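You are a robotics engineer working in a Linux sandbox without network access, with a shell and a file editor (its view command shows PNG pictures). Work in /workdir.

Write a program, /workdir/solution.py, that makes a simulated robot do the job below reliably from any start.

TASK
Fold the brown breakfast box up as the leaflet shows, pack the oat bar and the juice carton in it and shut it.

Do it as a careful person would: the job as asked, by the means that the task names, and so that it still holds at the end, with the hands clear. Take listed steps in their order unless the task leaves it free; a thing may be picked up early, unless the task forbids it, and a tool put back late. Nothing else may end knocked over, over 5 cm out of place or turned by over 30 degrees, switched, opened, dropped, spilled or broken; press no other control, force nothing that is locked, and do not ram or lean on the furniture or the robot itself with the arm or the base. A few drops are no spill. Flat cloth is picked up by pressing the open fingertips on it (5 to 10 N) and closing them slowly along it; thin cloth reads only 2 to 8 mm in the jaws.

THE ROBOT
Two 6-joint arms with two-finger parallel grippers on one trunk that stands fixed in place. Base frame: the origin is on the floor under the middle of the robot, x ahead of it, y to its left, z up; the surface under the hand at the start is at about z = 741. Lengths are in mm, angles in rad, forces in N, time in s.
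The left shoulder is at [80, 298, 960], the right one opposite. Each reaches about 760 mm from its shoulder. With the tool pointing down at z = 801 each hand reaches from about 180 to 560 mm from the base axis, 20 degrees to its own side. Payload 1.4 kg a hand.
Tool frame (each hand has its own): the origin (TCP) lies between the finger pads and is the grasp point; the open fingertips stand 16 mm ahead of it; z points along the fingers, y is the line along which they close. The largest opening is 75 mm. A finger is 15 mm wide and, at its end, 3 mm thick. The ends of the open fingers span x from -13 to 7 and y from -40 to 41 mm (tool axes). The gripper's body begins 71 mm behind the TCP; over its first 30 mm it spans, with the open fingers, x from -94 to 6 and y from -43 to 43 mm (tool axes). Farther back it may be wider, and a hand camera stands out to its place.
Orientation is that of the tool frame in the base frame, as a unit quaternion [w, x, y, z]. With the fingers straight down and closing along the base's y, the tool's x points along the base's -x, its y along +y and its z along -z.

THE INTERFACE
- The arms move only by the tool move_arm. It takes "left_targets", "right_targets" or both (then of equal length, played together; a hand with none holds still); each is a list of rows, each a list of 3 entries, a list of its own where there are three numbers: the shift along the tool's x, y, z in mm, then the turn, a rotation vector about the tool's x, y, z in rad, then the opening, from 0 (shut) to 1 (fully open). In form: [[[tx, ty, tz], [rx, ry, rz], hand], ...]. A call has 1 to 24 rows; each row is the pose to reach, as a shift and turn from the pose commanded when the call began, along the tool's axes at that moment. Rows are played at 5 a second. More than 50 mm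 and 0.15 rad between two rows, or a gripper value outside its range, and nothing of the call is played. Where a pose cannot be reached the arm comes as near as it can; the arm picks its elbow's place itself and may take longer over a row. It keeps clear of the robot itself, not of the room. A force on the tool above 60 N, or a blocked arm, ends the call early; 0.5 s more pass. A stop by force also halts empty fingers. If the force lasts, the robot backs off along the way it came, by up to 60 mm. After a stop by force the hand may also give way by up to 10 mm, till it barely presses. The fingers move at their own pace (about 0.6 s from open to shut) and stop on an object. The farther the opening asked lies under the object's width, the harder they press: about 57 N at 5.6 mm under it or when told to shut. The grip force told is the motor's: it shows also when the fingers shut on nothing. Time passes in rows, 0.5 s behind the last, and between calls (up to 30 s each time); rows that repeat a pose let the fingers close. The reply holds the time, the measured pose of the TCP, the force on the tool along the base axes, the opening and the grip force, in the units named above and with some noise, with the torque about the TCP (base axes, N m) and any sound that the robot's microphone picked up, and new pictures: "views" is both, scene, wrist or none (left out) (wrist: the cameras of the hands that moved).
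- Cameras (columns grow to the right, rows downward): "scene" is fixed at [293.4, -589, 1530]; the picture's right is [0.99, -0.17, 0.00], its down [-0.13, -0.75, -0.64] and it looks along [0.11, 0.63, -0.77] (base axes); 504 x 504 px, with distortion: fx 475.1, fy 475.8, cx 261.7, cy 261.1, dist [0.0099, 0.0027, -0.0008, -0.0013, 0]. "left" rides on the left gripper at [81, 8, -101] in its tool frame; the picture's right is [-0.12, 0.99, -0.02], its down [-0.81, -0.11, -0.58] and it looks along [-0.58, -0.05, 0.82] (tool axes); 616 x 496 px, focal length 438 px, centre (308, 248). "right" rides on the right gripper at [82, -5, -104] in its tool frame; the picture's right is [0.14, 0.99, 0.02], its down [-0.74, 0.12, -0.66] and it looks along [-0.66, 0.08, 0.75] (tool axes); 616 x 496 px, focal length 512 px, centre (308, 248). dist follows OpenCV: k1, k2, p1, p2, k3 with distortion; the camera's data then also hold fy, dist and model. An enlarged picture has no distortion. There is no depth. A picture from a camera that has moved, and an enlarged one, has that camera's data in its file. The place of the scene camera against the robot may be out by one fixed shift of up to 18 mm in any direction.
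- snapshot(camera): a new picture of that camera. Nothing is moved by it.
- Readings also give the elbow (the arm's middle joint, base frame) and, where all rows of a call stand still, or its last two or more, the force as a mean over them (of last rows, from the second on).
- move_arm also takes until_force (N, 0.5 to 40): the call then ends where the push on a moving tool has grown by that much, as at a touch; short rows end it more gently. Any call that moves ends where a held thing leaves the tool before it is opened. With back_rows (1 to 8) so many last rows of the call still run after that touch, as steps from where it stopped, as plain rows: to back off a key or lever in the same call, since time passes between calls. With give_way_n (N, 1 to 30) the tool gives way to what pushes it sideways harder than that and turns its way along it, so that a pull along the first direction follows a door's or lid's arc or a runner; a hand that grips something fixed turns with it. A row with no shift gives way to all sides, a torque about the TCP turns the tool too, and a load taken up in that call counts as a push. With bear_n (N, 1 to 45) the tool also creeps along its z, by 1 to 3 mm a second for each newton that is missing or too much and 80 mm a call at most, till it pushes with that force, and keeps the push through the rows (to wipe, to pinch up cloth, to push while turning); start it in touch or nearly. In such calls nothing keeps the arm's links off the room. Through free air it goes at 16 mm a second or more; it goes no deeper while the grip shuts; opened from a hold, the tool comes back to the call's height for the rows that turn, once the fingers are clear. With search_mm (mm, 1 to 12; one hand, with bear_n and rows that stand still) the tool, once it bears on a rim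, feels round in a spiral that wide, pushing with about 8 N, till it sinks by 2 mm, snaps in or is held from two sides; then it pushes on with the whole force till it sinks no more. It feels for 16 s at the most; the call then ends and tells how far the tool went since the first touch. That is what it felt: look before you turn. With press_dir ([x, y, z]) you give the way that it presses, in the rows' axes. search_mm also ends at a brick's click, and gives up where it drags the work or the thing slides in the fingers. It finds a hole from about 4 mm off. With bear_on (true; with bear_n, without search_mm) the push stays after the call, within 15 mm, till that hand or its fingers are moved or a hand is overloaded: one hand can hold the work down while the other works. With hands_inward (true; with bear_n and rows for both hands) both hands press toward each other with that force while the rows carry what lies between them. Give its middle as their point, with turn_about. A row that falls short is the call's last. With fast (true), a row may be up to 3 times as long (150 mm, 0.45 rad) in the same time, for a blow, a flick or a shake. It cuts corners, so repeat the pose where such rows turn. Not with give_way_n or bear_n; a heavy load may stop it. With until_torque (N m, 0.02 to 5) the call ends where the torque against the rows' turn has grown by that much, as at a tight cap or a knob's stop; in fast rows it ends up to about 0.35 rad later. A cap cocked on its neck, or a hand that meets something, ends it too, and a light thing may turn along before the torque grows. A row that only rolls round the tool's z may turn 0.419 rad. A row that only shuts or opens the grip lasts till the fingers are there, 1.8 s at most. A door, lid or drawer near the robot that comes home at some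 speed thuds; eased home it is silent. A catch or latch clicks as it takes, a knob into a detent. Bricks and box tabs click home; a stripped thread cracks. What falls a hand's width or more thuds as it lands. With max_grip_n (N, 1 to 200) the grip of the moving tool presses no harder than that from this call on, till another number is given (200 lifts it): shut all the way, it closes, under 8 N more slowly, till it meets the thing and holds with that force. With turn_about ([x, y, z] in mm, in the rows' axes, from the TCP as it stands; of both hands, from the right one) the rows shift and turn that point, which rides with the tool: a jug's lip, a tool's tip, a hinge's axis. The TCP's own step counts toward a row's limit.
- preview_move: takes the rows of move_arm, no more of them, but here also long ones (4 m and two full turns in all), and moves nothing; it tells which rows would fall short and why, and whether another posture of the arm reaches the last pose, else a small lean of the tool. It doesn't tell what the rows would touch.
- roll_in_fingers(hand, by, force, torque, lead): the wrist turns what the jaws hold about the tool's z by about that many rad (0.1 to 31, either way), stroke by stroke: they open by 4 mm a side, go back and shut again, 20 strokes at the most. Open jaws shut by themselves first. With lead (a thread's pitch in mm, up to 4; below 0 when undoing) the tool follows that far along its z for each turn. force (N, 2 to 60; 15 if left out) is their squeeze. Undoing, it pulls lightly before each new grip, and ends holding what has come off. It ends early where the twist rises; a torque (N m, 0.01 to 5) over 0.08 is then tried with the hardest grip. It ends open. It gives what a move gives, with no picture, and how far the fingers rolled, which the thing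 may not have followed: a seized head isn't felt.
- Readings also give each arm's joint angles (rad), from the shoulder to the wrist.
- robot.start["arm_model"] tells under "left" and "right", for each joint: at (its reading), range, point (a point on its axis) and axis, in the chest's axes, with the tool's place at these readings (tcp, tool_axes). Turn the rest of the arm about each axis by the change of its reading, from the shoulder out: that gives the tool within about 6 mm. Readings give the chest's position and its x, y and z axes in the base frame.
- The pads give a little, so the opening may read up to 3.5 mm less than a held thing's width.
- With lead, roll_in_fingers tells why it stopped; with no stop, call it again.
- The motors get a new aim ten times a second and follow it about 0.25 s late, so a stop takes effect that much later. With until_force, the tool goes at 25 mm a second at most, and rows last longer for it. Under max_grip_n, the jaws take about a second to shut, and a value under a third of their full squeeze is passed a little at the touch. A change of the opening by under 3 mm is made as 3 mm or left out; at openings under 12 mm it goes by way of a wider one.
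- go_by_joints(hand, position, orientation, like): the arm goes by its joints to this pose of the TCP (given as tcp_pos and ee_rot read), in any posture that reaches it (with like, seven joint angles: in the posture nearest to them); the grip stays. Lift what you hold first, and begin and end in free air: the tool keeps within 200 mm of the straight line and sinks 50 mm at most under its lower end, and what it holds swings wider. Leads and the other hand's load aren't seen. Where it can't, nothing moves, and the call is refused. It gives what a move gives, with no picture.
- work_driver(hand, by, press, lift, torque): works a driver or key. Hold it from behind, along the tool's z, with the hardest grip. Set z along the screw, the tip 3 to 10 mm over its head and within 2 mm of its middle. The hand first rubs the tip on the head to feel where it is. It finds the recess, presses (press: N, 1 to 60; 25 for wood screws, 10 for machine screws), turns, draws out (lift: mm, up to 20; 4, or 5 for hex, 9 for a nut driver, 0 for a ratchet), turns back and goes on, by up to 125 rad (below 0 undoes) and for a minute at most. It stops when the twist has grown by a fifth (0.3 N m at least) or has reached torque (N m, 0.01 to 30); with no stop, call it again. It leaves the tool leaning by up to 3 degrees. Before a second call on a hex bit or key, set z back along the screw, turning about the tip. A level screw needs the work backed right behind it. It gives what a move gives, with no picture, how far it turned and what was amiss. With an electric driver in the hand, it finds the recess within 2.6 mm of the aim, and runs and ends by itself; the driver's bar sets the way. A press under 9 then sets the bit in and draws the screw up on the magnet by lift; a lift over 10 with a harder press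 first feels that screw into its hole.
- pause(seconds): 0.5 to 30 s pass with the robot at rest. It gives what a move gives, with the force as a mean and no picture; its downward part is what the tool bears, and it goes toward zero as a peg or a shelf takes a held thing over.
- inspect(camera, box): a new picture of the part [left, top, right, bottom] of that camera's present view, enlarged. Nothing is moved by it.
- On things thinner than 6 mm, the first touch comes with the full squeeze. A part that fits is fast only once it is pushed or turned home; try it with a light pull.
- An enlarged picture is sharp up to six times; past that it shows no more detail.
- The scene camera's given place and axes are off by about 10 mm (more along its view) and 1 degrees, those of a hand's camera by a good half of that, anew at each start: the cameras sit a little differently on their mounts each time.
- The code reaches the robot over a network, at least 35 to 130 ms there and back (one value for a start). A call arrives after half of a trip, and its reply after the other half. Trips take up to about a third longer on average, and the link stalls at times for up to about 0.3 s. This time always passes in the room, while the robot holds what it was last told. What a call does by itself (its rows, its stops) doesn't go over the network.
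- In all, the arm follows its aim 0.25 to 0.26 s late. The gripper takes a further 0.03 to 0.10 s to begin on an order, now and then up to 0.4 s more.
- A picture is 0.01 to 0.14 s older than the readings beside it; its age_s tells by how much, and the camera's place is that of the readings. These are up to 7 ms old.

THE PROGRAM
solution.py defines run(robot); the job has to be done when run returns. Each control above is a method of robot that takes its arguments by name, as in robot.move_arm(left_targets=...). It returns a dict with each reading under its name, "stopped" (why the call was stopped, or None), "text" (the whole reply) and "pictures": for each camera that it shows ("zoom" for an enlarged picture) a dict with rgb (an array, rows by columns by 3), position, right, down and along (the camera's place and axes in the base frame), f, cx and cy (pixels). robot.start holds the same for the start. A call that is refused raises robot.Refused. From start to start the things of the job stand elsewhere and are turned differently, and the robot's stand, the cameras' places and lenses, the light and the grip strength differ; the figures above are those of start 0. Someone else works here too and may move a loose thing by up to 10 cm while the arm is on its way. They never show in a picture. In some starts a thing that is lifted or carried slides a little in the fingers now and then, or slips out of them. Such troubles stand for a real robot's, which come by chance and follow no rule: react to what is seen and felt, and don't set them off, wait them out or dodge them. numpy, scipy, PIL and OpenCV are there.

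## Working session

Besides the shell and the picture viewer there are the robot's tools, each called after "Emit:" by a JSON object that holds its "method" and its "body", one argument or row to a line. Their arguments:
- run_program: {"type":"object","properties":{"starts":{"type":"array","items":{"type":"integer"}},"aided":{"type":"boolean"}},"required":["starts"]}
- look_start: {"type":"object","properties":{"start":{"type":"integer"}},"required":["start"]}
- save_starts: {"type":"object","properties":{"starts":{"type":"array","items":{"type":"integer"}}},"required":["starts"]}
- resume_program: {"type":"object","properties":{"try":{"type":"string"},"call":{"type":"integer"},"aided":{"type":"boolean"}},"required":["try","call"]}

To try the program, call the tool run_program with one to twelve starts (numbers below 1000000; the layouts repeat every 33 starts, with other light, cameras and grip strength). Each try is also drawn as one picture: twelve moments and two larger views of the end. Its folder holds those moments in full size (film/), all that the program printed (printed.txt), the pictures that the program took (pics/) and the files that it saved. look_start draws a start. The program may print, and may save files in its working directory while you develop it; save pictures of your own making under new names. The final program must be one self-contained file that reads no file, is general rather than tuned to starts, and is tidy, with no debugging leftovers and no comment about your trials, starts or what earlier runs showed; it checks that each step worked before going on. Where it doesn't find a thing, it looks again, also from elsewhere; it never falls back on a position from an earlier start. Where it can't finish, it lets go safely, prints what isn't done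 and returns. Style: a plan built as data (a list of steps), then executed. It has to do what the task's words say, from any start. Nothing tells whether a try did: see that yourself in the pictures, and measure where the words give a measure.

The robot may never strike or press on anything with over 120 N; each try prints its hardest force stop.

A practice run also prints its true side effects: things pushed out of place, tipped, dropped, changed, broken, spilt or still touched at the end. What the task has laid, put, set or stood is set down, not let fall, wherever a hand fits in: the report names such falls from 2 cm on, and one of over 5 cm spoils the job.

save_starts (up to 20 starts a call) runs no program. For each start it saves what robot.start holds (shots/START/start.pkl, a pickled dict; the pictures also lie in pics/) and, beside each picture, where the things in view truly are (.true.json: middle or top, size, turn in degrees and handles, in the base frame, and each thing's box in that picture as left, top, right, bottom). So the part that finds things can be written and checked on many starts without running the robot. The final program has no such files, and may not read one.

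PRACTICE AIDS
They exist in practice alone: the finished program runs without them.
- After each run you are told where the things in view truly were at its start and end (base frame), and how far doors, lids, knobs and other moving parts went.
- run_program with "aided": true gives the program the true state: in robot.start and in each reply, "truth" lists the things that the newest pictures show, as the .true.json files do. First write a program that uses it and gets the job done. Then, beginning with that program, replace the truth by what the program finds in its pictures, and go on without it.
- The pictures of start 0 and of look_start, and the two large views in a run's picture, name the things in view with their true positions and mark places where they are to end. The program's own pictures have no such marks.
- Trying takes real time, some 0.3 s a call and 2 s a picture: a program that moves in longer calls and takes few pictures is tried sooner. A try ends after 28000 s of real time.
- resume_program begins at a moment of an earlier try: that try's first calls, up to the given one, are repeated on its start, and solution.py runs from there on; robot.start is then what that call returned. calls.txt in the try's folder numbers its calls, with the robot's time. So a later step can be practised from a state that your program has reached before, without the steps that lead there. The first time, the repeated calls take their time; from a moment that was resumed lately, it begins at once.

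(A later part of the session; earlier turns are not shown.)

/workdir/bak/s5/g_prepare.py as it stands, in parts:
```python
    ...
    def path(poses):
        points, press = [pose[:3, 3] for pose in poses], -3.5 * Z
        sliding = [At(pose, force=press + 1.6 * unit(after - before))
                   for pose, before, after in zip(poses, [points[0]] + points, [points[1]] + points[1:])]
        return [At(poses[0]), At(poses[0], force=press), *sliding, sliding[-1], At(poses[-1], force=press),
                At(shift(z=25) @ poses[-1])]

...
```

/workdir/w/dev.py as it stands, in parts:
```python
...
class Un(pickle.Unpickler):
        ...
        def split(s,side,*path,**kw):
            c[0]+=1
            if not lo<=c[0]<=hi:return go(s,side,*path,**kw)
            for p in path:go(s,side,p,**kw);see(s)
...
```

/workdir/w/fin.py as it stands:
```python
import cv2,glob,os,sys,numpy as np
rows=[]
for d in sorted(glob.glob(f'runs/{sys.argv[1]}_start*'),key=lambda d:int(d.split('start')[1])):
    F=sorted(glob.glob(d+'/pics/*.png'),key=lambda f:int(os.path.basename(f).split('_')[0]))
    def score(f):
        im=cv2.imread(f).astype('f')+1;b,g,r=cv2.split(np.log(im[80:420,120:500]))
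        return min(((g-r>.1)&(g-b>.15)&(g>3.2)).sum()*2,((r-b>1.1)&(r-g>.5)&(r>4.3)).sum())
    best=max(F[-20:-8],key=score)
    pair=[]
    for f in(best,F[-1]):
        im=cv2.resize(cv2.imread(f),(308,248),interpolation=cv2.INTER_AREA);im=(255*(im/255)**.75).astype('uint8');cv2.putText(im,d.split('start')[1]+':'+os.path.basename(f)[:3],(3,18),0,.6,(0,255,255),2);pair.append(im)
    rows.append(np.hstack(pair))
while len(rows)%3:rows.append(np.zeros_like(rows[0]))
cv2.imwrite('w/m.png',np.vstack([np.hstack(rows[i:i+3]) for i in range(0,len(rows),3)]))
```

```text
truly, at the start (base frame, mm): brown breakfast box middle [352.0, -46.0, 735.0], turned -90.0 degrees; oat bar middle [434.0, 348.0, 742.0], turned -64.0 degrees; brown breakfast box inside top [356.0, -45.0, 736.0], turned -90.0 degrees; juice carton middle [431.0, -437.0, 750.0], turned -149.0 degrees; brown breakfast box left wall top middle [351.0, 135.0, 735.0], turned to 0.0 degrees (shut 90.0, open 0.0); brown breakfast box left outer wall middle [351.0, 97.0, 735.0], turned to 0.0 degrees (shut 90.0, open 0.0); brown breakfast box left front ear middle [251.0, 89.0, 735.0], turned to -0.0 degrees (shut 90.0, open 0.0); brown breakfast box left inner wall middle [351.0, 173.0, 735.0], turned to 0.0 degrees (shut 90.0, open 0.0); brown breakfast box left back ear middle [451.0, 90.0, 735.0], turned to 0.0 degrees (shut 90.0, open 0.0); brown breakfast box front wall middle [252.0, -46.0, 735.0], turned to 0.0 degrees (shut 90.0, open 0.0); brown breakfast box back wall middle [453.0, -45.0, 735.0], turned to -0.0 degrees (shut 90.0, open 0.0); brown breakfast box left lid wing middle [553.0, 79.0, 735.0], turned to 0.0 degrees (shut 90.0, open 0.0); brown breakfast box right inner wall middle [354.0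, -264.0, 735.0], turned to 0.0 degrees (shut 90.0, open 0.0); brown breakfast box lid middle [553.0, -44.0, 735.0], turned to -0.0 degrees (shut 90.0, open 0.0); brown breakfast box right front ear middle [254.0, -181.0, 735.0], turned to -0.0 degrees (shut 90.0, open 0.0); brown breakfast box right outer wall middle [353.0, -188.0, 735.0], turned to 0.0 degrees (shut 90.0, open 0.0)
truly, at the end (base frame, mm): brown breakfast box left wall top middle [430.0, 120.0, 804.0], turned to 87.3 degrees (shut 90.0, open 0.0); brown breakfast box left outer wall middle [430.0, 123.0, 769.0], turned to 89.6 degrees (shut 90.0, open 0.0); brown breakfast box left inner wall middle [430.0, 116.0, 770.0], turned to 92.1 degrees (shut 90.0, open 0.0); brown breakfast box left lid wing middle [430.0, 112.0, 775.0], turned to 89.1 degrees (shut 90.0, open 0.0); brown breakfast box right wall top middle [443.0, -90.0, 804.0], turned to 82.6 degrees (shut 90.0, open 0.0); brown breakfast box right outer wall middle [443.0, -93.0, 769.0], turned to 89.6 degrees (shut 90.0, open 0.0); brown breakfast box right inner wall middle [443.0, -86.0, 770.0], turned to 96.8 degrees (shut 90.0, open 0.0); brown breakfast box front wall middle [369.0, 11.0, 769.0], turned to 89.2 degrees (shut 90.0, open 0.0); brown breakfast box lid middle [437.0, 15.0, 801.0], turned to 91.0 degrees (shut 90.0, open 0.0); brown breakfast box tuck flap middle [373.0, 11.0, 768.0], turned to 88.7 degrees (shut 90.0, open 0.0)
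truly, parts that move: brown breakfast box left wall top turns from 90 (shut) to 0 (open) degrees: 0 at the start, 0 to 99.2 on the way, 87.3 at the end; brown breakfast box left outer wall turns from 90 (shut) to 0 (open) degrees: 0 at the start, -0.5 to 90.3 on the way, 89.6 at the end; brown breakfast box left front ear turns from 90 (shut) to 0 (open) degrees: -0 at the start, -77 to 143.9 on the way, 89.6 at the end; brown breakfast box left inner wall turns from 90 (shut) to 0 (open) degrees: 0 at the start, 0 to 110.2 on the way, 92.1 at the end; brown breakfast box left back ear turns from 90 (shut) to 0 (open) degrees: 0 at the start, -5.3 to 144.5 on the way, 89.6 at the end; brown breakfast box front wall turns from 90 (shut) to 0 (open) degrees: 0 at the start, -1.2 to 162.1 on the way, 89.2 at the end; brown breakfast box back wall turns from 90 (shut) to 0 (open) degrees: -0 at the start, -0.1 to 95 on the way, 91.1 at the end; brown breakfast box left lid wing turns from 90 (shut) to 0 (open) degrees: 0 at the start, 0 to 93.9 on the way, 89.1 at the end
Could not fold the right front ear in (attempt 1): the ear does not stay folded.
Could not roll the right side wall over its ears (attempt 1): the side wall has slipped off the finger.
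Could not roll the left side wall over its ears (attempt 1): the inner wall does not come home.
The box is folded, packed and shut.

start 150: the program ran to its end; ended at 1291 s after 587 calls; force stops 0; side effects: none; picture: runs/201_start150/film.png
truly, at the start (base frame, mm): brown breakfast box middle [359.0, 132.0, 740.0], turned -102.0 degrees; oat bar middle [291.0, 489.0, 748.0], turned -36.0 degrees; brown breakfast box inside top [363.0, 132.0, 742.0], turned -102.0 degrees; juice carton middle [449.0, -300.0, 755.0], turned -154.0 degrees; brown breakfast box left front ear middle [291.0, 286.0, 740.0], turned to -0.0 degrees (shut 90.0, open 0.0); brown breakfast box left outer wall middle [390.0, 272.0, 740.0], turned to 0.0 degrees (shut 90.0, open 0.0); brown breakfast box front wall middle [261.0, 154.0, 740.0], turned to 0.0 degrees (shut 90.0, open 0.0); brown breakfast box left wall top middle [398.0, 309.0, 740.0], turned to 0.0 degrees (shut 90.0, open 0.0); brown breakfast box left inner wall middle [406.0, 345.0, 740.0], turned to 0.0 degrees (shut 90.0, open 0.0); brown breakfast box left back ear middle [486.0, 243.0, 740.0], turned to 0.0 degrees (shut 90.0, open 0.0); brown breakfast box back wall middle [458.0, 111.0, 740.0], turned to -0.0 degrees (shut 90.0, open 0.0); brown breakfast box right front ear middle [233.0, 22.0, 740.0], turned to -0.0 degrees (shut 90.0, open 0.0); brown breakfast box right outer wall middle [328.0, -7.0, 740.0], turned to 0.0 degrees (shut 90.0, open 0.0); brown breakfast box left lid wing middle [582.0, 209.0, 740.0], turned to 0.0 degrees (shut 90.0, open 0.0); brown breakfast box right wall top middle [320.0, -44.0, 740.0], turned to 0.0 degrees (shut 90.0, open 0.0); brown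 breakfast box right back ear middle [427.0, -21.0, 740.0], turned to 0.0 degrees (shut 90.0, open 0.0)
truly, at the end (base frame, mm): brown breakfast box left wall top middle [427.0, 120.0, 809.0], turned to 88.0 degrees (shut 90.0, open 0.0); brown breakfast box left front ear middle [391.0, 116.0, 774.0], turned to 89.6 degrees (shut 90.0, open 0.0); brown breakfast box left outer wall middle [427.0, 123.0, 775.0], turned to 89.6 degrees (shut 90.0, open 0.0); brown breakfast box left inner wall middle [428.0, 116.0, 775.0], turned to 91.5 degrees (shut 90.0, open 0.0); brown breakfast box left lid wing middle [428.0, 112.0, 781.0], turned to 89.1 degrees (shut 90.0, open 0.0); brown breakfast box right wall top middle [450.0, -89.0, 810.0], turned to 82.9 degrees (shut 90.0, open 0.0); brown breakfast box right outer wall middle [450.0, -92.0, 775.0], turned to 89.6 degrees (shut 90.0, open 0.0); brown breakfast box right inner wall middle [449.0, -85.0, 776.0], turned to 96.5 degrees (shut 90.0, open 0.0); brown breakfast box lid middle [439.0, 16.0, 807.0], turned to 91.0 degrees (shut 90.0, open 0.0); brown breakfast box front wall middle [372.0, 8.0, 774.0], turned to 89.3 degrees (shut 90.0, open 0.0); brown breakfast box tuck flap middle [375.0, 9.0, 773.0], turned to 88.6 degrees (shut 90.0, open 0.0)
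truly, parts that move: brown breakfast box left front ear turns from 90 (shut) to 0 (open) degrees: -0 at the start, -44.4 to 144.8 on the way, 89.6 at the end; brown breakfast box left outer wall turns from 90 (shut) to 0 (open) degrees: 0 at the start, -0.2 to 90.3 on the way, 89.6 at the end; brown breakfast box front wall turns from 90 (shut) to 0 (open) degrees: 0 at the start, -1.3 to 153.2 on the way, 89.3 at the end; brown breakfast box left wall top turns from 90 (shut) to 0 (open) degrees: 0 at the start, 0 to 99.3 on the way, 88 at the end; brown breakfast box left inner wall turns from 90 (shut) to 0 (open) degrees: 0 at the start, 0 to 99.2 on the way, 91.5 at the end; brown breakfast box left back ear turns from 90 (shut) to 0 (open) degrees: 0 at the start, -2.8 to 143.7 on the way, 89.6 at the end; brown breakfast box back wall turns from 90 (shut) to 0 (open) degrees: -0 at the start, -0 to 97.4 on the way, 91 at the end; brown breakfast box right front ear turns from 90 (shut) to 0 (open) degrees: -0 at the start, -44.5 to 139.2 on the way, 89.6 at the end
The box is folded, packed and shut.

start 151: the program ran to its end; ended at 1518 s after 749 calls; force stops 0; side effects: none; picture: runs/201_start151/film.png
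truly, at the start (base frame, mm): brown breakfast box middle [339.0, 2.0, 742.0], turned -72.0 degrees; oat bar middle [406.0, 315.0, 751.0], turned -179.0 degrees; brown breakfast box inside top [343.0, 3.0, 744.0], turned -72.0 degrees; juice carton middle [358.0, -423.0, 757.0], turned -161.0 degrees; brown breakfast box left outer wall middle [295.0, 138.0, 742.0], turned to 0.0 degrees (shut 90.0, open 0.0); brown breakfast box left wall top middle [283.0, 174.0, 742.0], turned to 0.0 degrees (shut 90.0, open 0.0); brown breakfast box left back ear middle [392.0, 161.0, 742.0], turned to 0.0 degrees (shut 90.0, open 0.0); brown breakfast box left inner wall middle [272.0, 209.0, 742.0], turned to 0.0 degrees (shut 90.0, open 0.0); brown breakfast box left front ear middle [203.0, 100.0, 742.0], turned to -0.0 degrees (shut 90.0, open 0.0); brown breakfast box back wall middle [435.0, 33.0, 742.0], turned to -0.0 degrees (shut 90.0, open 0.0); brown breakfast box front wall middle [243.0, -29.0, 742.0], turned to 0.0 degrees (shut 90.0, open 0.0); brown breakfast box left lid wing middle [493.0, 181.0, 742.0], turned to 0.0 degrees (shut 90.0, open 0.0); brown breakfast box lid middle [530.0, 63.0, 742.0], turned to -0.0 degrees (shut 90.0, open 0.0); brown breakfast box right outer wall middle [383.0, -134.0, 742.0], turned to 0.0 degrees (shut 90.0, open 0.0); brown breakfast box right back ear middle [475.0, -96.0, 742.0], turned to 0.0 degrees (shut 90.0, open 0.0); brown breakfast box right front ear middle [285.0, -157.0, 742.0], turned to -0.0 degrees (shut 90.0, open 0.0)
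truly, at the end (base frame, mm): brown breakfast box left wall top middle [436.0, 117.0, 812.0], turned to 86.0 degrees (shut 90.0, open 0.0); brown breakfast box left outer wall middle [436.0, 120.0, 777.0], turned to 89.6 degrees (shut 90.0, open 0.0); brown breakfast box right wall top middle [448.0, -93.0, 812.0], turned to 81.9 degrees (shut 90.0, open 0.0); brown breakfast box left inner wall middle [437.0, 113.0, 778.0], turned to 93.4 degrees (shut 90.0, open 0.0); brown breakfast box left lid wing middle [437.0, 109.0, 783.0], turned to 89.1 degrees (shut 90.0, open 0.0); brown breakfast box right outer wall middle [448.0, -96.0, 777.0], turned to 89.7 degrees (shut 90.0, open 0.0); brown breakfast box right inner wall middle [448.0, -89.0, 778.0], turned to 97.5 degrees (shut 90.0, open 0.0); brown breakfast box right lid wing middle [447.0, -85.0, 783.0], turned to 89.2 degrees (shut 90.0, open 0.0); brown breakfast box front wall middle [375.0, 8.0, 777.0], turned to 89.2 degrees (shut 90.0, open 0.0); brown breakfast box tuck flap middle [378.0, 9.0, 776.0], turned to 88.7 degrees (shut 90.0, open 0.0); brown breakfast box lid middle [442.0, 12.0, 809.0], turned to 90.9 degrees (shut 90.0, open 0.0)
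truly, parts that move: brown breakfast box left outer wall turns from 90 (shut) to 0 (open) degrees: 0 at the start, -0.4 to 90.4 on the way, 89.6 at the end; brown breakfast box left wall top turns from 90 (shut) to 0 (open) degrees: 0 at the start, 0 to 99.3 on the way, 86 at the end; brown breakfast box left back ear turns from 90 (shut) to 0 (open) degrees: 0 at the start, -1.3 to 150.9 on the way, 89.6 at the end; brown breakfast box left inner wall turns from 90 (shut) to 0 (open) degrees: 0 at the start, 0 to 110.2 on the way, 93.4 at the end; brown breakfast box left front ear turns from 90 (shut) to 0 (open) degrees: -0 at the start, -76.5 to 144.2 on the way, 89.6 at the end; brown breakfast box back wall turns from 90 (shut) to 0 (open) degrees: -0 at the start, -0.1 to 95.2 on the way, 91.1 at the end; brown breakfast box front wall turns from 90 (shut) to 0 (open) degrees: 0 at the start, -1.4 to 161.9 on the way, 89.2 at the end; brown breakfast box left lid wing turns from 90 (shut) to 0 (open) degrees: 0 at the start, 0 to 93 on the way, 89.1 at the end
Could not pack the oat bar (attempt 1): the oat bar was not taken.
The box is folded, packed and shut.

start 168: the program ran to its end; ended at 1481 s after 664 calls; force stops 0; side effects: none; picture: runs/201_start168/film.png
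truly, at the start (base frame, mm): brown breakfast box middle [419.0, 154.0, 743.0], turned -139.0 degrees; oat bar middle [500.0, 467.0, 750.0], turned 9.0 degrees; juice carton middle [577.0, -194.0, 758.0], turned -145.0 degrees; brown breakfast box right lid wing middle [458.0, -79.0, 743.0], turned to 0.0 degrees (shut 90.0, open 0.0); brown breakfast box left front ear middle [455.0, 318.0, 743.0], turned to -0.0 degrees (shut 90.0, open 0.0); brown breakfast box front wall middle [353.0, 230.0, 743.0], turned to 0.0 degrees (shut 90.0, open 0.0)
truly, at the end (base frame, mm): brown breakfast box left wall top middle [426.0, 114.0, 812.0], turned to 86.7 degrees (shut 90.0, open 0.0); brown breakfast box left front ear middle [390.0, 112.0, 777.0], turned to 89.6 degrees (shut 90.0, open 0.0); brown breakfast box left outer wall middle [426.0, 118.0, 778.0], turned to 89.6 degrees (shut 90.0, open 0.0); brown breakfast box left inner wall middle [427.0, 111.0, 778.0], turned to 92.7 degrees (shut 90.0, open 0.0); brown breakfast box left lid wing middle [427.0, 107.0, 784.0], turned to 89.1 degrees (shut 90.0, open 0.0); brown breakfast box right wall top middle [441.0, -96.0, 812.0], turned to 87.8 degrees (shut 90.0, open 0.0); brown breakfast box right outer wall middle [441.0, -99.0, 778.0], turned to 89.6 degrees (shut 90.0, open 0.0); brown breakfast box right inner wall middle [441.0, -92.0, 778.0], turned to 91.7 degrees (shut 90.0, open 0.0); brown breakfast box right lid wing middle [441.0, -88.0, 784.0], turned to 89.1 degrees (shut 90.0, open 0.0); brown breakfast box lid middle [434.0, 9.0, 810.0], turned to 91.0 degrees (shut 90.0, open 0.0); brown breakfast box front wall middle [367.0, 5.0, 777.0], turned to 89.3 degrees (shut 90.0, open 0.0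); brown breakfast box tuck flap middle [370.0, 5.0, 776.0], turned to 88.6 degrees (shut 90.0, open 0.0)
truly, parts that move: brown breakfast box right lid wing turns from 90 (shut) to 0 (open) degrees: 0 at the start, 0 to 93.1 on the way, 89.1 at the end; brown breakfast box left front ear turns from 90 (shut) to 0 (open) degrees: -0 at the start, -76.1 to 144.4 on the way, 89.6 at the end; brown breakfast box front wall turns from 90 (shut) to 0 (open) degrees: 0 at the start, -2 to 161.8 on the way, 89.3 at the end; brown breakfast box left outer wall turns from 90 (shut) to 0 (open) degrees: 0 at the start, -1.9 to 90.3 on the way, 89.6 at the end; brown breakfast box left wall top turns from 90 (shut) to 0 (open) degrees: 0 at the start, 0 to 99 on the way, 86.7 at the end; brown breakfast box left inner wall turns from 90 (shut) to 0 (open) degrees: 0 at the start, 0 to 109.5 on the way, 92.7 at the end; brown breakfast box back wall turns from 90 (shut) to 0 (open) degrees: -0 at the start, -0.1 to 96.4 on the way, 91 at the end; brown breakfast box left back ear turns from 90 (shut) to 0 (open) degrees: 0 at the start, -2.4 to 145.5 on the way, 89.6 at the end
The box is folded, packed and shut.

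start 169: the program ran to its end; ended at 1377 s after 628 calls; force stops 0; side effects: none; picture: runs/201_start169/film.png
truly, at the start (base frame, mm): brown breakfast box middle [322.0, -91.0, 738.0], turned -95.0 degrees; oat bar middle [503.0, 266.0, 745.0], turned 84.0 degrees; brown breakfast box inside top [326.0, -91.0, 739.0], turned -95.0 degrees; juice carton middle [341.0, -416.0, 752.0], turned -1.0 degrees; brown breakfast box right outer wall middle [311.0, -234.0, 738.0], turned to 0.0 degrees (shut 90.0, open 0.0); brown breakfast box right wall top middle [308.0, -271.0, 738.0], turned to 0.0 degrees (shut 90.0, open 0.0); brown breakfast box right back ear middle [411.0, -234.0, 738.0], turned to 0.0 degrees (shut 90.0, open 0.0); brown breakfast box right inner wall middle [305.0, -309.0, 738.0], turned to 0.0 degrees (shut 90.0, open 0.0); brown breakfast box right front ear middle [212.0, -218.0, 738.0], turned to -0.0 degrees (shut 90.0, open 0.0); brown breakfast box back wall middle [423.0, -99.0, 738.0], turned to -0.0 degrees (shut 90.0, open 0.0); brown breakfast box front wall middle [221.0, -83.0, 738.0], turned to 0.0 degrees (shut 90.0, open 0.0); brown breakfast box right lid wing middle [513.0, -230.0, 738.0], turned to 0.0 degrees (shut 90.0, open 0.0); brown breakfast box lid middle [522.0, -107.0, 738.0], turned to -0.0 degrees (shut 90.0, open 0.0); brown breakfast box left outer wall middle [333.0, 51.0, 738.0], turned to 0.0 degrees (shut 90.0, open 0.0); brown breakfast box left back ear middle [432.0, 36.0, 738.0], turned to 0.0 degrees (shut 90.0, open 0.0); brown breakfast box left front ear middle [233.0, 51.0, 738.0], turned to -0.0 degrees (shut 90.0, open 0.0)
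truly, at the end (base frame, mm): brown breakfast box middle [435.0, 7.0, 738.0], turned -87.0 degrees; brown breakfast box left wall top middle [429.0, 112.0, 807.0], turned to 85.6 degrees (shut 90.0, open 0.0); brown breakfast box left front ear middle [392.0, 109.0, 772.0], turned to 89.6 degrees (shut 90.0, open 0.0); brown breakfast box left outer wall middle [429.0, 115.0, 773.0], turned to 89.6 degrees (shut 90.0, open 0.0); brown breakfast box left inner wall middle [429.0, 108.0, 773.0], turned to 93.8 degrees (shut 90.0, open 0.0); brown breakfast box left lid wing middle [429.0, 104.0, 779.0], turned to 89.1 degrees (shut 90.0, open 0.0); brown breakfast box right wall top middle [441.0, -98.0, 807.0], turned to 84.1 degrees (shut 90.0, open 0.0); brown breakfast box right front ear middle [405.0, -101.0, 772.0], turned to 89.6 degrees (shut 90.0, open 0.0); brown breakfast box right outer wall middle [442.0, -102.0, 773.0], turned to 89.6 degrees (shut 90.0, open 0.0); brown breakfast box right inner wall middle [441.0, -95.0, 774.0], turned to 95.3 degrees (shut 90.0, open 0.0); brown breakfast box right lid wing middle [441.0, -91.0, 779.0], turned to 89.1 degrees (shut 90.0, open 0.0); brown breakfast box front wall middle [368.0, 2.0, 772.0], turned to 89.3 degrees (shut 90.0, open 0.0); brown breakfast box tuck flap middle [371.0, 3.0, 771.0], turned to 88.7 degrees (shut 90.0, open 0.0); brown breakfast box lid middle [435.0, 7.0, 805.0], turned to 91.0 degrees (shut 90.0, open 0.0)
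truly, parts that move: brown breakfast box right outer wall turns from 90 (shut) to 0 (open) degrees: 0 at the start, -2 to 90.4 on the way, 89.6 at the end; brown breakfast box right wall top turns from 90 (shut) to 0 (open) degrees: 0 at the start, 0 to 98.2 on the way, 84.1 at the end; brown breakfast box right back ear turns from 90 (shut) to 0 (open) degrees: 0 at the start, 0 to 141.8 on the way, 89.6 at the end; brown breakfast box right inner wall turns from 90 (shut) to 0 (open) degrees: 0 at the start, 0 to 111.3 on the way, 95.3 at the end; brown breakfast box right front ear turns from 90 (shut) to 0 (open) degrees: -0 at the start, -76.5 to 138.7 on the way, 89.6 at the end; brown breakfast box back wall turns from 90 (shut) to 0 (open) degrees: -0 at the start, -0 to 95.6 on the way, 91.1 at the end; brown breakfast box front wall turns from 90 (shut) to 0 (open) degrees: 0 at the start, -0.6 to 162 on the way, 89.3 at the end; brown breakfast box right lid wing turns from 90 (shut) to 0 (open) degrees: 0 at the start, -0.3 to 92.1 on the way, 89.1 at the end
The box is folded, packed and shut.

start 170: the program ran to its end; ended at 1338 s after 601 calls; force stops 0; side effects: none; picture: runs/201_start170/film.png
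truly, at the start (base frame, mm): brown breakfast box middle [298.0, 51.0, 751.0], turned -116.0 degrees; oat bar middle [338.0, 349.0, 758.0], turned 143.0 degrees; brown breakfast box inside top [302.0, 49.0, 752.0], turned -116.0 degrees; juice carton middle [374.0, -335.0, 764.0], turned 155.0 degrees; brown breakfast box right outer wall middle [236.0, -78.0, 751.0], turned to 0.0 degrees (shut 90.0, open 0.0); brown breakfast box right wall top middle [219.0, -112.0, 751.0], turned to 0.0 degrees (shut 90.0, open 0.0); brown breakfast box right back ear middle [329.0, -114.0, 751.0], turned to 0.0 degrees (shut 90.0, open 0.0); brown breakfast box right inner wall middle [203.0, -146.0, 751.0], turned to 0.0 degrees (shut 90.0, open 0.0); brown breakfast box back wall middle [389.0, 7.0, 751.0], turned to -0.0 degrees (shut 90.0, open 0.0); brown breakfast box right lid wing middle [426.0, -148.0, 751.0], turned to 0.0 degrees (shut 90.0, open 0.0); brown breakfast box front wall middle [207.0, 94.0, 751.0], turned to 0.0 degrees (shut 90.0, open 0.0); brown breakfast box lid middle [479.0, -37.0, 751.0], turned to 0.0 degrees (shut 90.0, open 0.0); brown breakfast box left outer wall middle [360.0, 179.0, 751.0], turned to 0.0 degrees (shut 90.0, open 0.0); brown breakfast box left back ear middle [447.0, 129.0, 751.0], turned to 0.0 degrees (shut 90.0, open 0.0); brown breakfast box left front ear middle [267.0, 216.0, 751.0], turned to -0.0 degrees (shut 90.0, open 0.0); brown breakfast box tuck flap middle [565.0, -78.0, 751.0], turned to -0.0 degrees (shut 90.0, open 0.0)
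truly, at the end (base frame, mm): brown breakfast box left wall top middle [435.0, 114.0, 820.0], turned to 84.2 degrees (shut 90.0, open 0.0); brown breakfast box left outer wall middle [435.0, 117.0, 785.0], turned to 89.6 degrees (shut 90.0, open 0.0); brown breakfast box left inner wall middle [436.0, 110.0, 786.0], turned to 95.2 degrees (shut 90.0, open 0.0); brown breakfast box left lid wing middle [436.0, 106.0, 791.0], turned to 89.1 degrees (shut 90.0, open 0.0); brown breakfast box right wall top middle [443.0, -96.0, 820.0], turned to 85.5 degrees (shut 90.0, open 0.0); brown breakfast box right outer wall middle [443.0, -100.0, 785.0], turned to 89.6 degrees (shut 90.0, open 0.0); brown breakfast box right inner wall middle [443.0, -92.0, 786.0], turned to 93.9 degrees (shut 90.0, open 0.0); brown breakfast box front wall middle [372.0, 6.0, 785.0], turned to 89.3 degrees (shut 90.0, open 0.0); brown breakfast box tuck flap middle [375.0, 7.0, 784.0], turned to 88.7 degrees (shut 90.0, open 0.0); brown breakfast box lid middle [440.0, 9.0, 817.0], turned to 91.0 degrees (shut 90.0, open 0.0)
truly, parts that move: brown breakfast box right outer wall turns from 90 (shut) to 0 (open) degrees: 0 at the start, -0.1 to 90.4 on the way, 89.6 at the end; brown breakfast box right wall top turns from 90 (shut) to 0 (open) degrees: 0 at the start, 0 to 95.9 on the way, 85.5 at the end; brown breakfast box right back ear turns from 90 (shut) to 0 (open) degrees: 0 at the start, 0 to 143.6 on the way, 89.6 at the end; brown breakfast box right inner wall turns from 90 (shut) to 0 (open) degrees: 0 at the start, 0 to 112.1 on the way, 93.9 at the end; brown breakfast box back wall turns from 90 (shut) to 0 (open) degrees: -0 at the start, -0.1 to 95.6 on the way, 91.1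 at the end; brown breakfast box right lid wing turns from 90 (shut) to 0 (open) degrees: 0 at the start, -0.1 to 93.5 on the way, 89.1 at the end; brown breakfast box front wall turns from 90 (shut) to 0 (open) degrees: 0 at the start, -0.7 to 161.9 on the way, 89.3 at the end; brown breakfast box lid turns from 90 (shut) to 0 (open) degrees: 0 at the start, -4.5 to 91 on the way, 91 at the end
The box is folded, packed and shut.

start 172: the program ran to its end; ended at 1520 s after 698 calls; force stops 0; side effects: none; picture: runs/201_start172/film.png
truly, at the start (base frame, mm): brown breakfast box middle [358.0, 55.0, 732.0], turned -47.0 degrees; oat bar middle [328.0, 465.0, 740.0], turned 43.0 degrees; brown breakfast box inside top [361.0, 58.0, 734.0], turned -47.0 degrees; juice carton middle [452.0, -329.0, 746.0], turned 37.0 degrees; brown breakfast box left back ear middle [340.0, 222.0, 732.0], turned to 0.0 degrees (shut 90.0, open 0.0); brown breakfast box left wall top middle [236.0, 188.0, 732.0], turned to 0.0 degrees (shut 90.0, open 0.0); brown breakfast box left outer wall middle [261.0, 160.0, 732.0], turned to 0.0 degrees (shut 90.0, open 0.0); brown breakfast box left inner wall middle [211.0, 215.0, 732.0], turned to 0.0 degrees (shut 90.0, open 0.0); brown breakfast box left lid wing middle [423.0, 282.0, 732.0], turned to 0.0 degrees (shut 90.0, open 0.0); brown breakfast box back wall middle [433.0, 123.0, 732.0], turned to -0.0 degrees (shut 90.0, open 0.0); brown breakfast box left front ear middle [194.0, 87.0, 732.0], turned to -0.0 degrees (shut 90.0, open 0.0); brown breakfast box lid middle [506.0, 191.0, 732.0], turned to -0.0 degrees (shut 90.0, open 0.0); brown breakfast box front wall middle [284.0, -13.0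, 732.0], turned to 0.0 degrees (shut 90.0, open 0.0); brown breakfast box tuck flap middle [576.0, 256.0, 732.0], turned to -0.0 degrees (shut 90.0, open 0.0); brown breakfast box right front ear middle [376.0, -112.0, 732.0], turned to -0.0 degrees (shut 90.0, open 0.0); brown breakfast box right back ear middle [523.0, 23.0, 732.0], turned to 0.0 degrees (shut 90.0, open 0.0)
truly, at the end (base frame, mm): brown breakfast box left wall top middle [426.0, 112.0, 802.0], turned to 85.5 degrees (shut 90.0, open 0.0); brown breakfast box left outer wall middle [426.0, 115.0, 767.0], turned to 89.6 degrees (shut 90.0, open 0.0); brown breakfast box right wall top middle [439.0, -98.0, 802.0], turned to 83.1 degrees (shut 90.0, open 0.0); brown breakfast box left inner wall middle [426.0, 108.0, 768.0], turned to 93.9 degrees (shut 90.0, open 0.0); brown breakfast box left lid wing middle [427.0, 104.0, 773.0], turned to 89.1 degrees (shut 90.0, open 0.0); brown breakfast box right outer wall middle [439.0, -102.0, 767.0], turned to 89.6 degrees (shut 90.0, open 0.0); brown breakfast box right inner wall middle [439.0, -94.0, 768.0], turned to 96.3 degrees (shut 90.0, open 0.0); brown breakfast box front wall middle [366.0, 3.0, 767.0], turned to 89.3 degrees (shut 90.0, open 0.0); brown breakfast box lid middle [433.0, 7.0, 799.0], turned to 91.0 degrees (shut 90.0, open 0.0); brown breakfast box tuck flap middle [369.0, 3.0, 766.0], turned to 88.6 degrees (shut 90.0, open 0.0)
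truly, parts that move: brown breakfast box left back ear turns from 90 (shut) to 0 (open) degrees: 0 at the start, -2 to 143.6 on the way, 89.6 at the end; brown breakfast box left wall top turns from 90 (shut) to 0 (open) degrees: 0 at the start, 0 to 99.5 on the way, 85.5 at the end; brown breakfast box left outer wall turns from 90 (shut) to 0 (open) degrees: 0 at the start, -1 to 90.4 on the way, 89.6 at the end; brown breakfast box left inner wall turns from 90 (shut) to 0 (open) degrees: 0 at the start, 0 to 110.9 on the way, 93.9 at the end; brown breakfast box left lid wing turns from 90 (shut) to 0 (open) degrees: 0 at the start, 0 to 93.1 on the way, 89.1 at the end; brown breakfast box back wall turns from 90 (shut) to 0 (open) degrees: -0 at the start, -0 to 96.9 on the way, 91 at the end; brown breakfast box left front ear turns from 90 (shut) to 0 (open) degrees: -0 at the start, -32.2 to 146.6 on the way, 89.6 at the end; brown breakfast box lid turns from 90 (shut) to 0 (open) degrees: -0 at the start, -2.5 to 91 on the way, 91 at the end
Could not put the juice carton aside (attempt 1): stopped in row 3 (right hand): the held thing left the tool.
The box is folded, packed and shut.

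start 182: the program ran to its end; ended at 1275 s after 579 calls; force stops 0; side effects: none; picture: runs/201_start182/film.png
truly, at the start (base frame, mm): brown breakfast box middle [303.0, -57.0, 742.0], turned -92.0 degrees; oat bar middle [318.0, 307.0, 750.0], turned 170.0 degrees; brown breakfast box inside top [307.0, -57.0, 744.0], turned -92.0 degrees; juice carton middle [439.0, -327.0, 757.0], turned 2.0 degrees; brown breakfast box left outer wall middle [309.0, 86.0, 742.0], turned to 0.0 degrees (shut 90.0, open 0.0); brown breakfast box left wall top middle [310.0, 124.0, 742.0], turned to 0.0 degrees (shut 90.0, open 0.0); brown breakfast box right back ear middle [398.0, -195.0, 742.0], turned to 0.0 degrees (shut 90.0, open 0.0); brown breakfast box left inner wall middle [311.0, 161.0, 742.0], turned to 0.0 degrees (shut 90.0, open 0.0); brown breakfast box right outer wall middle [298.0, -199.0, 742.0], turned to 0.0 degrees (shut 90.0, open 0.0); brown breakfast box left back ear middle [408.0, 75.0, 742.0], turned to 0.0 degrees (shut 90.0, open 0.0); brown breakfast box right wall top middle [297.0, -237.0, 742.0], turned to 0.0 degrees (shut 90.0, open 0.0); brown breakfast box back wall middle [405.0, -60.0, 742.0], turned to -0.0 degrees (shut 90.0, open 0.0); brown breakfast box left front ear middle [209.0, 82.0, 742.0], turned to -0.0 degrees (shut 90.0, open 0.0); brown breakfast box right inner wall middle [296.0, -275.0, 742.0], turned to 0.0 degrees (shut 90.0, open 0.0); brown breakfast box right lid wing middle [500.0, -187.0, 742.0], turned to 0.0 degrees (shut 90.0, open 0.0); brown breakfast box right front ear middle [199.0, -188.0, 742.0], turned to -0.0 degrees (shut 90.0, open 0.0)
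truly, at the end (base frame, mm): brown breakfast box left wall top middle [434.0, 113.0, 811.0], turned to 88.7 degrees (shut 90.0, open 0.0); brown breakfast box left outer wall middle [434.0, 116.0, 777.0], turned to 89.6 degrees (shut 90.0, open 0.0); brown breakfast box right wall top middle [444.0, -97.0, 812.0], turned to 83.3 degrees (shut 90.0, open 0.0); brown breakfast box left lid wing middle [434.0, 105.0, 783.0], turned to 89.1 degrees (shut 90.0, open 0.0); brown breakfast box right outer wall middle [445.0, -100.0, 777.0], turned to 89.6 degrees (shut 90.0, open 0.0); brown breakfast box right inner wall middle [444.0, -93.0, 778.0], turned to 96.0 degrees (shut 90.0, open 0.0); brown breakfast box right lid wing middle [444.0, -89.0, 783.0], turned to 89.1 degrees (shut 90.0, open 0.0); brown breakfast box front wall middle [372.0, 4.0, 776.0], turned to 89.3 degrees (shut 90.0, open 0.0); brown breakfast box tuck flap middle [375.0, 5.0, 775.0], turned to 88.7 degrees (shut 90.0, open 0.0); brown breakfast box lid middle [439.0, 8.0, 809.0], turned to 90.9 degrees (shut 90.0, open 0.0)
truly, parts that move: brown breakfast box left outer wall turns from 90 (shut) to 0 (open) degrees: 0 at the start, -1.2 to 90.3 on the way, 89.6 at the end; brown breakfast box left wall top turns from 90 (shut) to 0 (open) degrees: 0 at the start, 0 to 99.6 on the way, 88.7 at the end; brown breakfast box right back ear turns from 90 (shut) to 0 (open) degrees: 0 at the start, 0 to 144.1 on the way, 89.6 at the end; brown breakfast box left inner wall turns from 90 (shut) to 0 (open) degrees: 0 at the start, 0 to 110.9 on the way, 90.7 at the end; brown breakfast box right outer wall turns from 90 (shut) to 0 (open) degrees: 0 at the start, -2.3 to 90.4 on the way,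 89.6 at the end; brown breakfast box left back ear turns from 90 (shut) to 0 (open) degrees: 0 at the start, -1.1 to 144.2 on the way, 89.6 at the end; brown breakfast box right wall top turns from 90 (shut) to 0 (open) degrees: 0 at the start, 0 to 97 on the way, 83.3 at the end; brown breakfast box back wall turns from 90 (shut) to 0 (open) degrees: -0 at the start, -0.1 to 95.3 on the way, 91.1 at the end
The box is folded, packed and shut.

start 199: the program ran to its end; ended at 1537 s after 726 calls; force stops 0; side effects: none; picture: runs/201_start199/film.png
truly, at the start (base frame, mm): brown breakfast box middle [406.0, 180.0, 744.0], turned -158.0 degrees; oat bar middle [510.0, 419.0, 751.0], turned -18.0 degrees; brown breakfast box inside top [408.0, 176.0, 746.0], turned -158.0 degrees; juice carton middle [273.0, -47.0, 758.0], turned -89.0 degrees; brown breakfast box right back ear middle [318.0, 37.0, 744.0], turned to 0.0 degrees (shut 90.0, open 0.0); brown breakfast box right wall top middle [239.0, 112.0, 744.0], turned to -0.0 degrees (shut 90.0, open 0.0); brown breakfast box right inner wall middle [204.0, 99.0, 744.0], turned to -0.0 degrees (shut 90.0, open 0.0); brown breakfast box right outer wall middle [274.0, 127.0, 744.0], turned to -0.0 degrees (shut 90.0, open 0.0); brown breakfast box right lid wing middle [367.0, -53.0, 744.0], turned to 0.0 degrees (shut 90.0, open 0.0); brown breakfast box back wall middle [444.0, 86.0, 744.0], turned to -0.0 degrees (shut 90.0, open 0.0); brown breakfast box right front ear middle [244.0, 222.0, 744.0], turned to -0.0 degrees (shut 90.0, open 0.0); brown breakfast box lid middle [481.0, -6.0, 744.0], turned to 0.0 degrees (shut 90.0, open 0.0); brown breakfast box front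 wall middle [369.0, 273.0, 744.0], turned to 0.0 degrees (shut 90.0, open 0.0); brown breakfast box tuck flap middle [517.0, -95.0, 744.0], turned to -0.0 degrees (shut 90.0, open 0.0); brown breakfast box left back ear middle [569.0, 138.0, 744.0], turned to 0.0 degrees (shut 90.0, open 0.0); brown breakfast box left lid wing middle [596.0, 39.0, 744.0], turned to 0.0 degrees (shut 90.0, open 0.0)
truly, at the end (base frame, mm): brown breakfast box left wall top middle [437.0, 112.0, 813.0], turned to 87.8 degrees (shut 90.0, open 0.0); brown breakfast box left front ear middle [400.0, 111.0, 778.0], turned to 89.6 degrees (shut 90.0, open 0.0); brown breakfast box right wall top middle [444.0, -98.0, 814.0], turned to 85.3 degrees (shut 90.0, open 0.0); brown breakfast box left outer wall middle [436.0, 115.0, 779.0], turned to 89.6 degrees (shut 90.0, open 0.0); brown breakfast box left inner wall middle [437.0, 108.0, 780.0], turned to 91.6 degrees (shut 90.0, open 0.0); brown breakfast box left lid wing middle [437.0, 104.0, 785.0], turned to 89.1 degrees (shut 90.0, open 0.0); brown breakfast box right outer wall middle [444.0, -102.0, 779.0], turned to 89.6 degrees (shut 90.0, open 0.0); brown breakfast box right inner wall middle [444.0, -95.0, 780.0], turned to 94.1 degrees (shut 90.0, open 0.0); brown breakfast box right lid wing middle [444.0, -91.0, 785.0], turned to 89.1 degrees (shut 90.0, open 0.0); brown breakfast box front wall middle [373.0, 4.0, 779.0], turned to 89.3 degrees (shut 90.0, open 0.0); brown breakfast box tuck flap middle [376.0, 4.0, 778.0], turned to 88.7 degrees (shut 90.0, open 0.0); brown breakfast box lid middle [441.0, 7.0, 811.0], turned to 91.0 degrees (shut 90.0, open 0.0)
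truly, parts that move: brown breakfast box right back ear turns from 90 (shut) to 0 (open) degrees: 0 at the start, 0 to 145.3 on the way, 89.6 at the end; brown breakfast box right wall top turns from 90 (shut) to 0 (open) degrees: -0 at the start, -0 to 96.6 on the way, 85.3 at the end; brown breakfast box right inner wall turns from 90 (shut) to 0 (open) degrees: -0 at the start, -0 to 110.1 on the way, 94.1 at the end; brown breakfast box right outer wall turns from 90 (shut) to 0 (open) degrees: -0 at the start, -1.3 to 90.4 on the way, 89.6 at the end; brown breakfast box right lid wing turns from 90 (shut) to 0 (open) degrees: 0 at the start, 0 to 93 on the way, 89.1 at the end; brown breakfast box back wall turns from 90 (shut) to 0 (open) degrees: -0 at the start, -0 to 95.1 on the way, 91.1 at the end; brown breakfast box right front ear turns from 90 (shut) to 0 (open) degrees: -0 at the start, -76.5 to 139.5 on the way, 89.6 at the end; brown breakfast box lid turns from 90 (shut) to 0 (open) degrees: 0 at the start, -2.8 to 91 on the way, 91 at the end
Could not pack the oat bar (attempt 1): the oat bar was not taken.
The box is folded, packed and shut.
```

```bash
cd /workdir && cmp solution.py runs/201_start136/solution.py && echo same && cmp solution.py final.py && python w/fin.py 201; ls -la w/m.png; wc -l solution.py
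```

```text
same
-rw-r--r-- 1 agent agent 2908932 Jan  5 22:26 w/m.png
2293 solution.py
```

View /workdir/w/m.png

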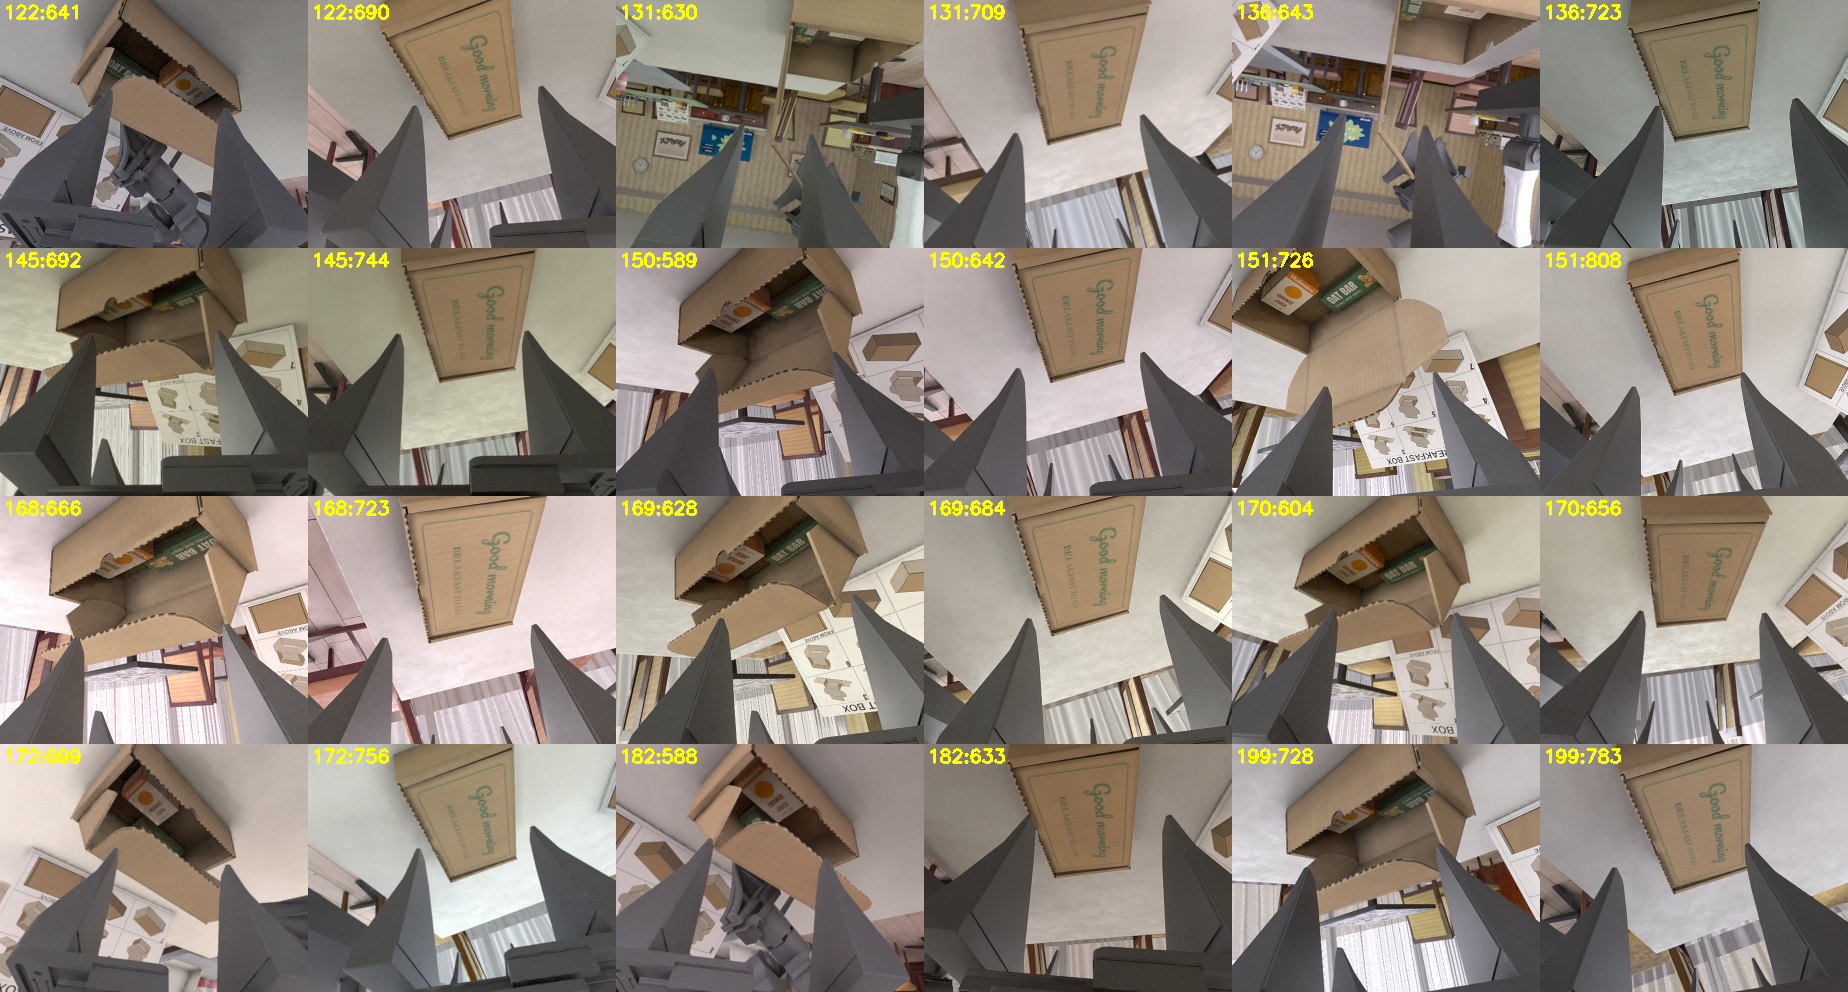

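```bash
cd /workdir && for s in 131 136; do d=runs/201_start$s; echo == $s; ls $d; tail -n 8 $d/printed.txt; ls $d/film; done; cat w/fin.py
```

```text
== 131
calls.txt
film
film.png
pics
printed.txt
solution.py
Could not roll the left side wall over its ears (attempt 1): the inner wall does not come home.
The box is folded, packed and shut.
00_0s.png
01_49s.png
02_102s.png
03_163s.png
04_257s.png
05_356s.png
06_551s.png
07_763s.png
08_944s.png
09_1105s.png
10_1360s.png
11_1544s.png
== 136
calls.txt
film
film.png
pics
printed.txt
solution.py
Could not roll the left side wall over its ears (attempt 1): the inner wall does not come home.
The box is folded, packed and shut.
00_0s.png
01_46s.png
02_98s.png
03_151s.png
04_219s.png
05_339s.png
06_474s.png
07_733s.png
08_871s.png
09_1022s.png
10_1259s.png
11_1418s.png
import cv2,glob,os,sys,numpy as np
rows=[]
for d in sorted(glob.glob(f'runs/{sys.argv[1]}_start*'),key=lambda d:int(d.split('start')[1])):
    F=sorted(glob.glob(d+'/pics/*.png'),key=lambda f:int(os.path.basename(f).split('_')[0]))
    def score(f):
        im=cv2.imread(f).astype('f')+1;b,g,r=cv2.split(np.log(im[80:420,120:500]))
        return min(((g-r>.1)&(g-b>.15)&(g>3.2)).sum()*2,((r-b>1.1)&(r-g>.5)&(r>4.3)).sum())
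    best=max(F[-20:-8],key=score)
    pair=[]
    for f in(best,F[-1]):
        im=cv2.resize(cv2.imread(f),(308,248),interpolation=cv2.INTER_AREA);im=(255*(im/255)**.75).astype('uint8');cv2.putText(im,d.split('start')[1]+':'+os.path.basename(f)[:3],(3,18),0,.6,(0,255,255),2);pair.append(im)
    rows.append(np.hstack(pair))
while len(rows)%3:rows.append(np.zeros_like(rows[0]))
cv2.imwrite('w/m.png',np.vstack([np.hstack(rows[i:i+3]) for i in range(0,len(rows),3)]))
```

```bash
cd /workdir && python - <<'E'
import cv2,glob,numpy as np
rows=[]
for s in (131,136):
    F=sorted(glob.glob(f'runs/201_start{s}/film/*.png'))[9:12]
    ims=[cv2.imread(f) for f in F]
    print([i.shape for i in ims])
    rows.append(np.hstack([cv2.resize(i,(640,int(640*i.shape[0]/i.shape[1])),interpolation=cv2.INTER_CUBIC) for i in ims]))
cv2.imwrite('w/chk_film.png',np.vstack(rows))
import os
rows=[]
for s in (131,136):
    F=sorted(glob.glob(f'runs/201_start{s}/pics/*.png'),key=lambda f:int(os.path.basename(f).split('_')[0]))[-36:-12]
    T=[]
    for f in F:
        im=cv2.resize(cv2.imread(f),(231,186),interpolation=cv2.INTER_AREA);im=(255*(im/255)**.75).astype('uint8')
        cv2.putText(im,f'{s}:'+os.path.basename(f)[:5],(3,16),0,.5,(0,255,255),1);T.append(im)
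    rows+= [np.hstack(T[i:i+8]) for i in range(0,24,8)]
cv2.imwrite('w/chk_pics.png',np.vstack(rows))
E
```

```text
[(400, 640, 3), (400, 640, 3), (400, 640, 3)]
[(400, 640, 3), (400, 640, 3), (400, 640, 3)]
```

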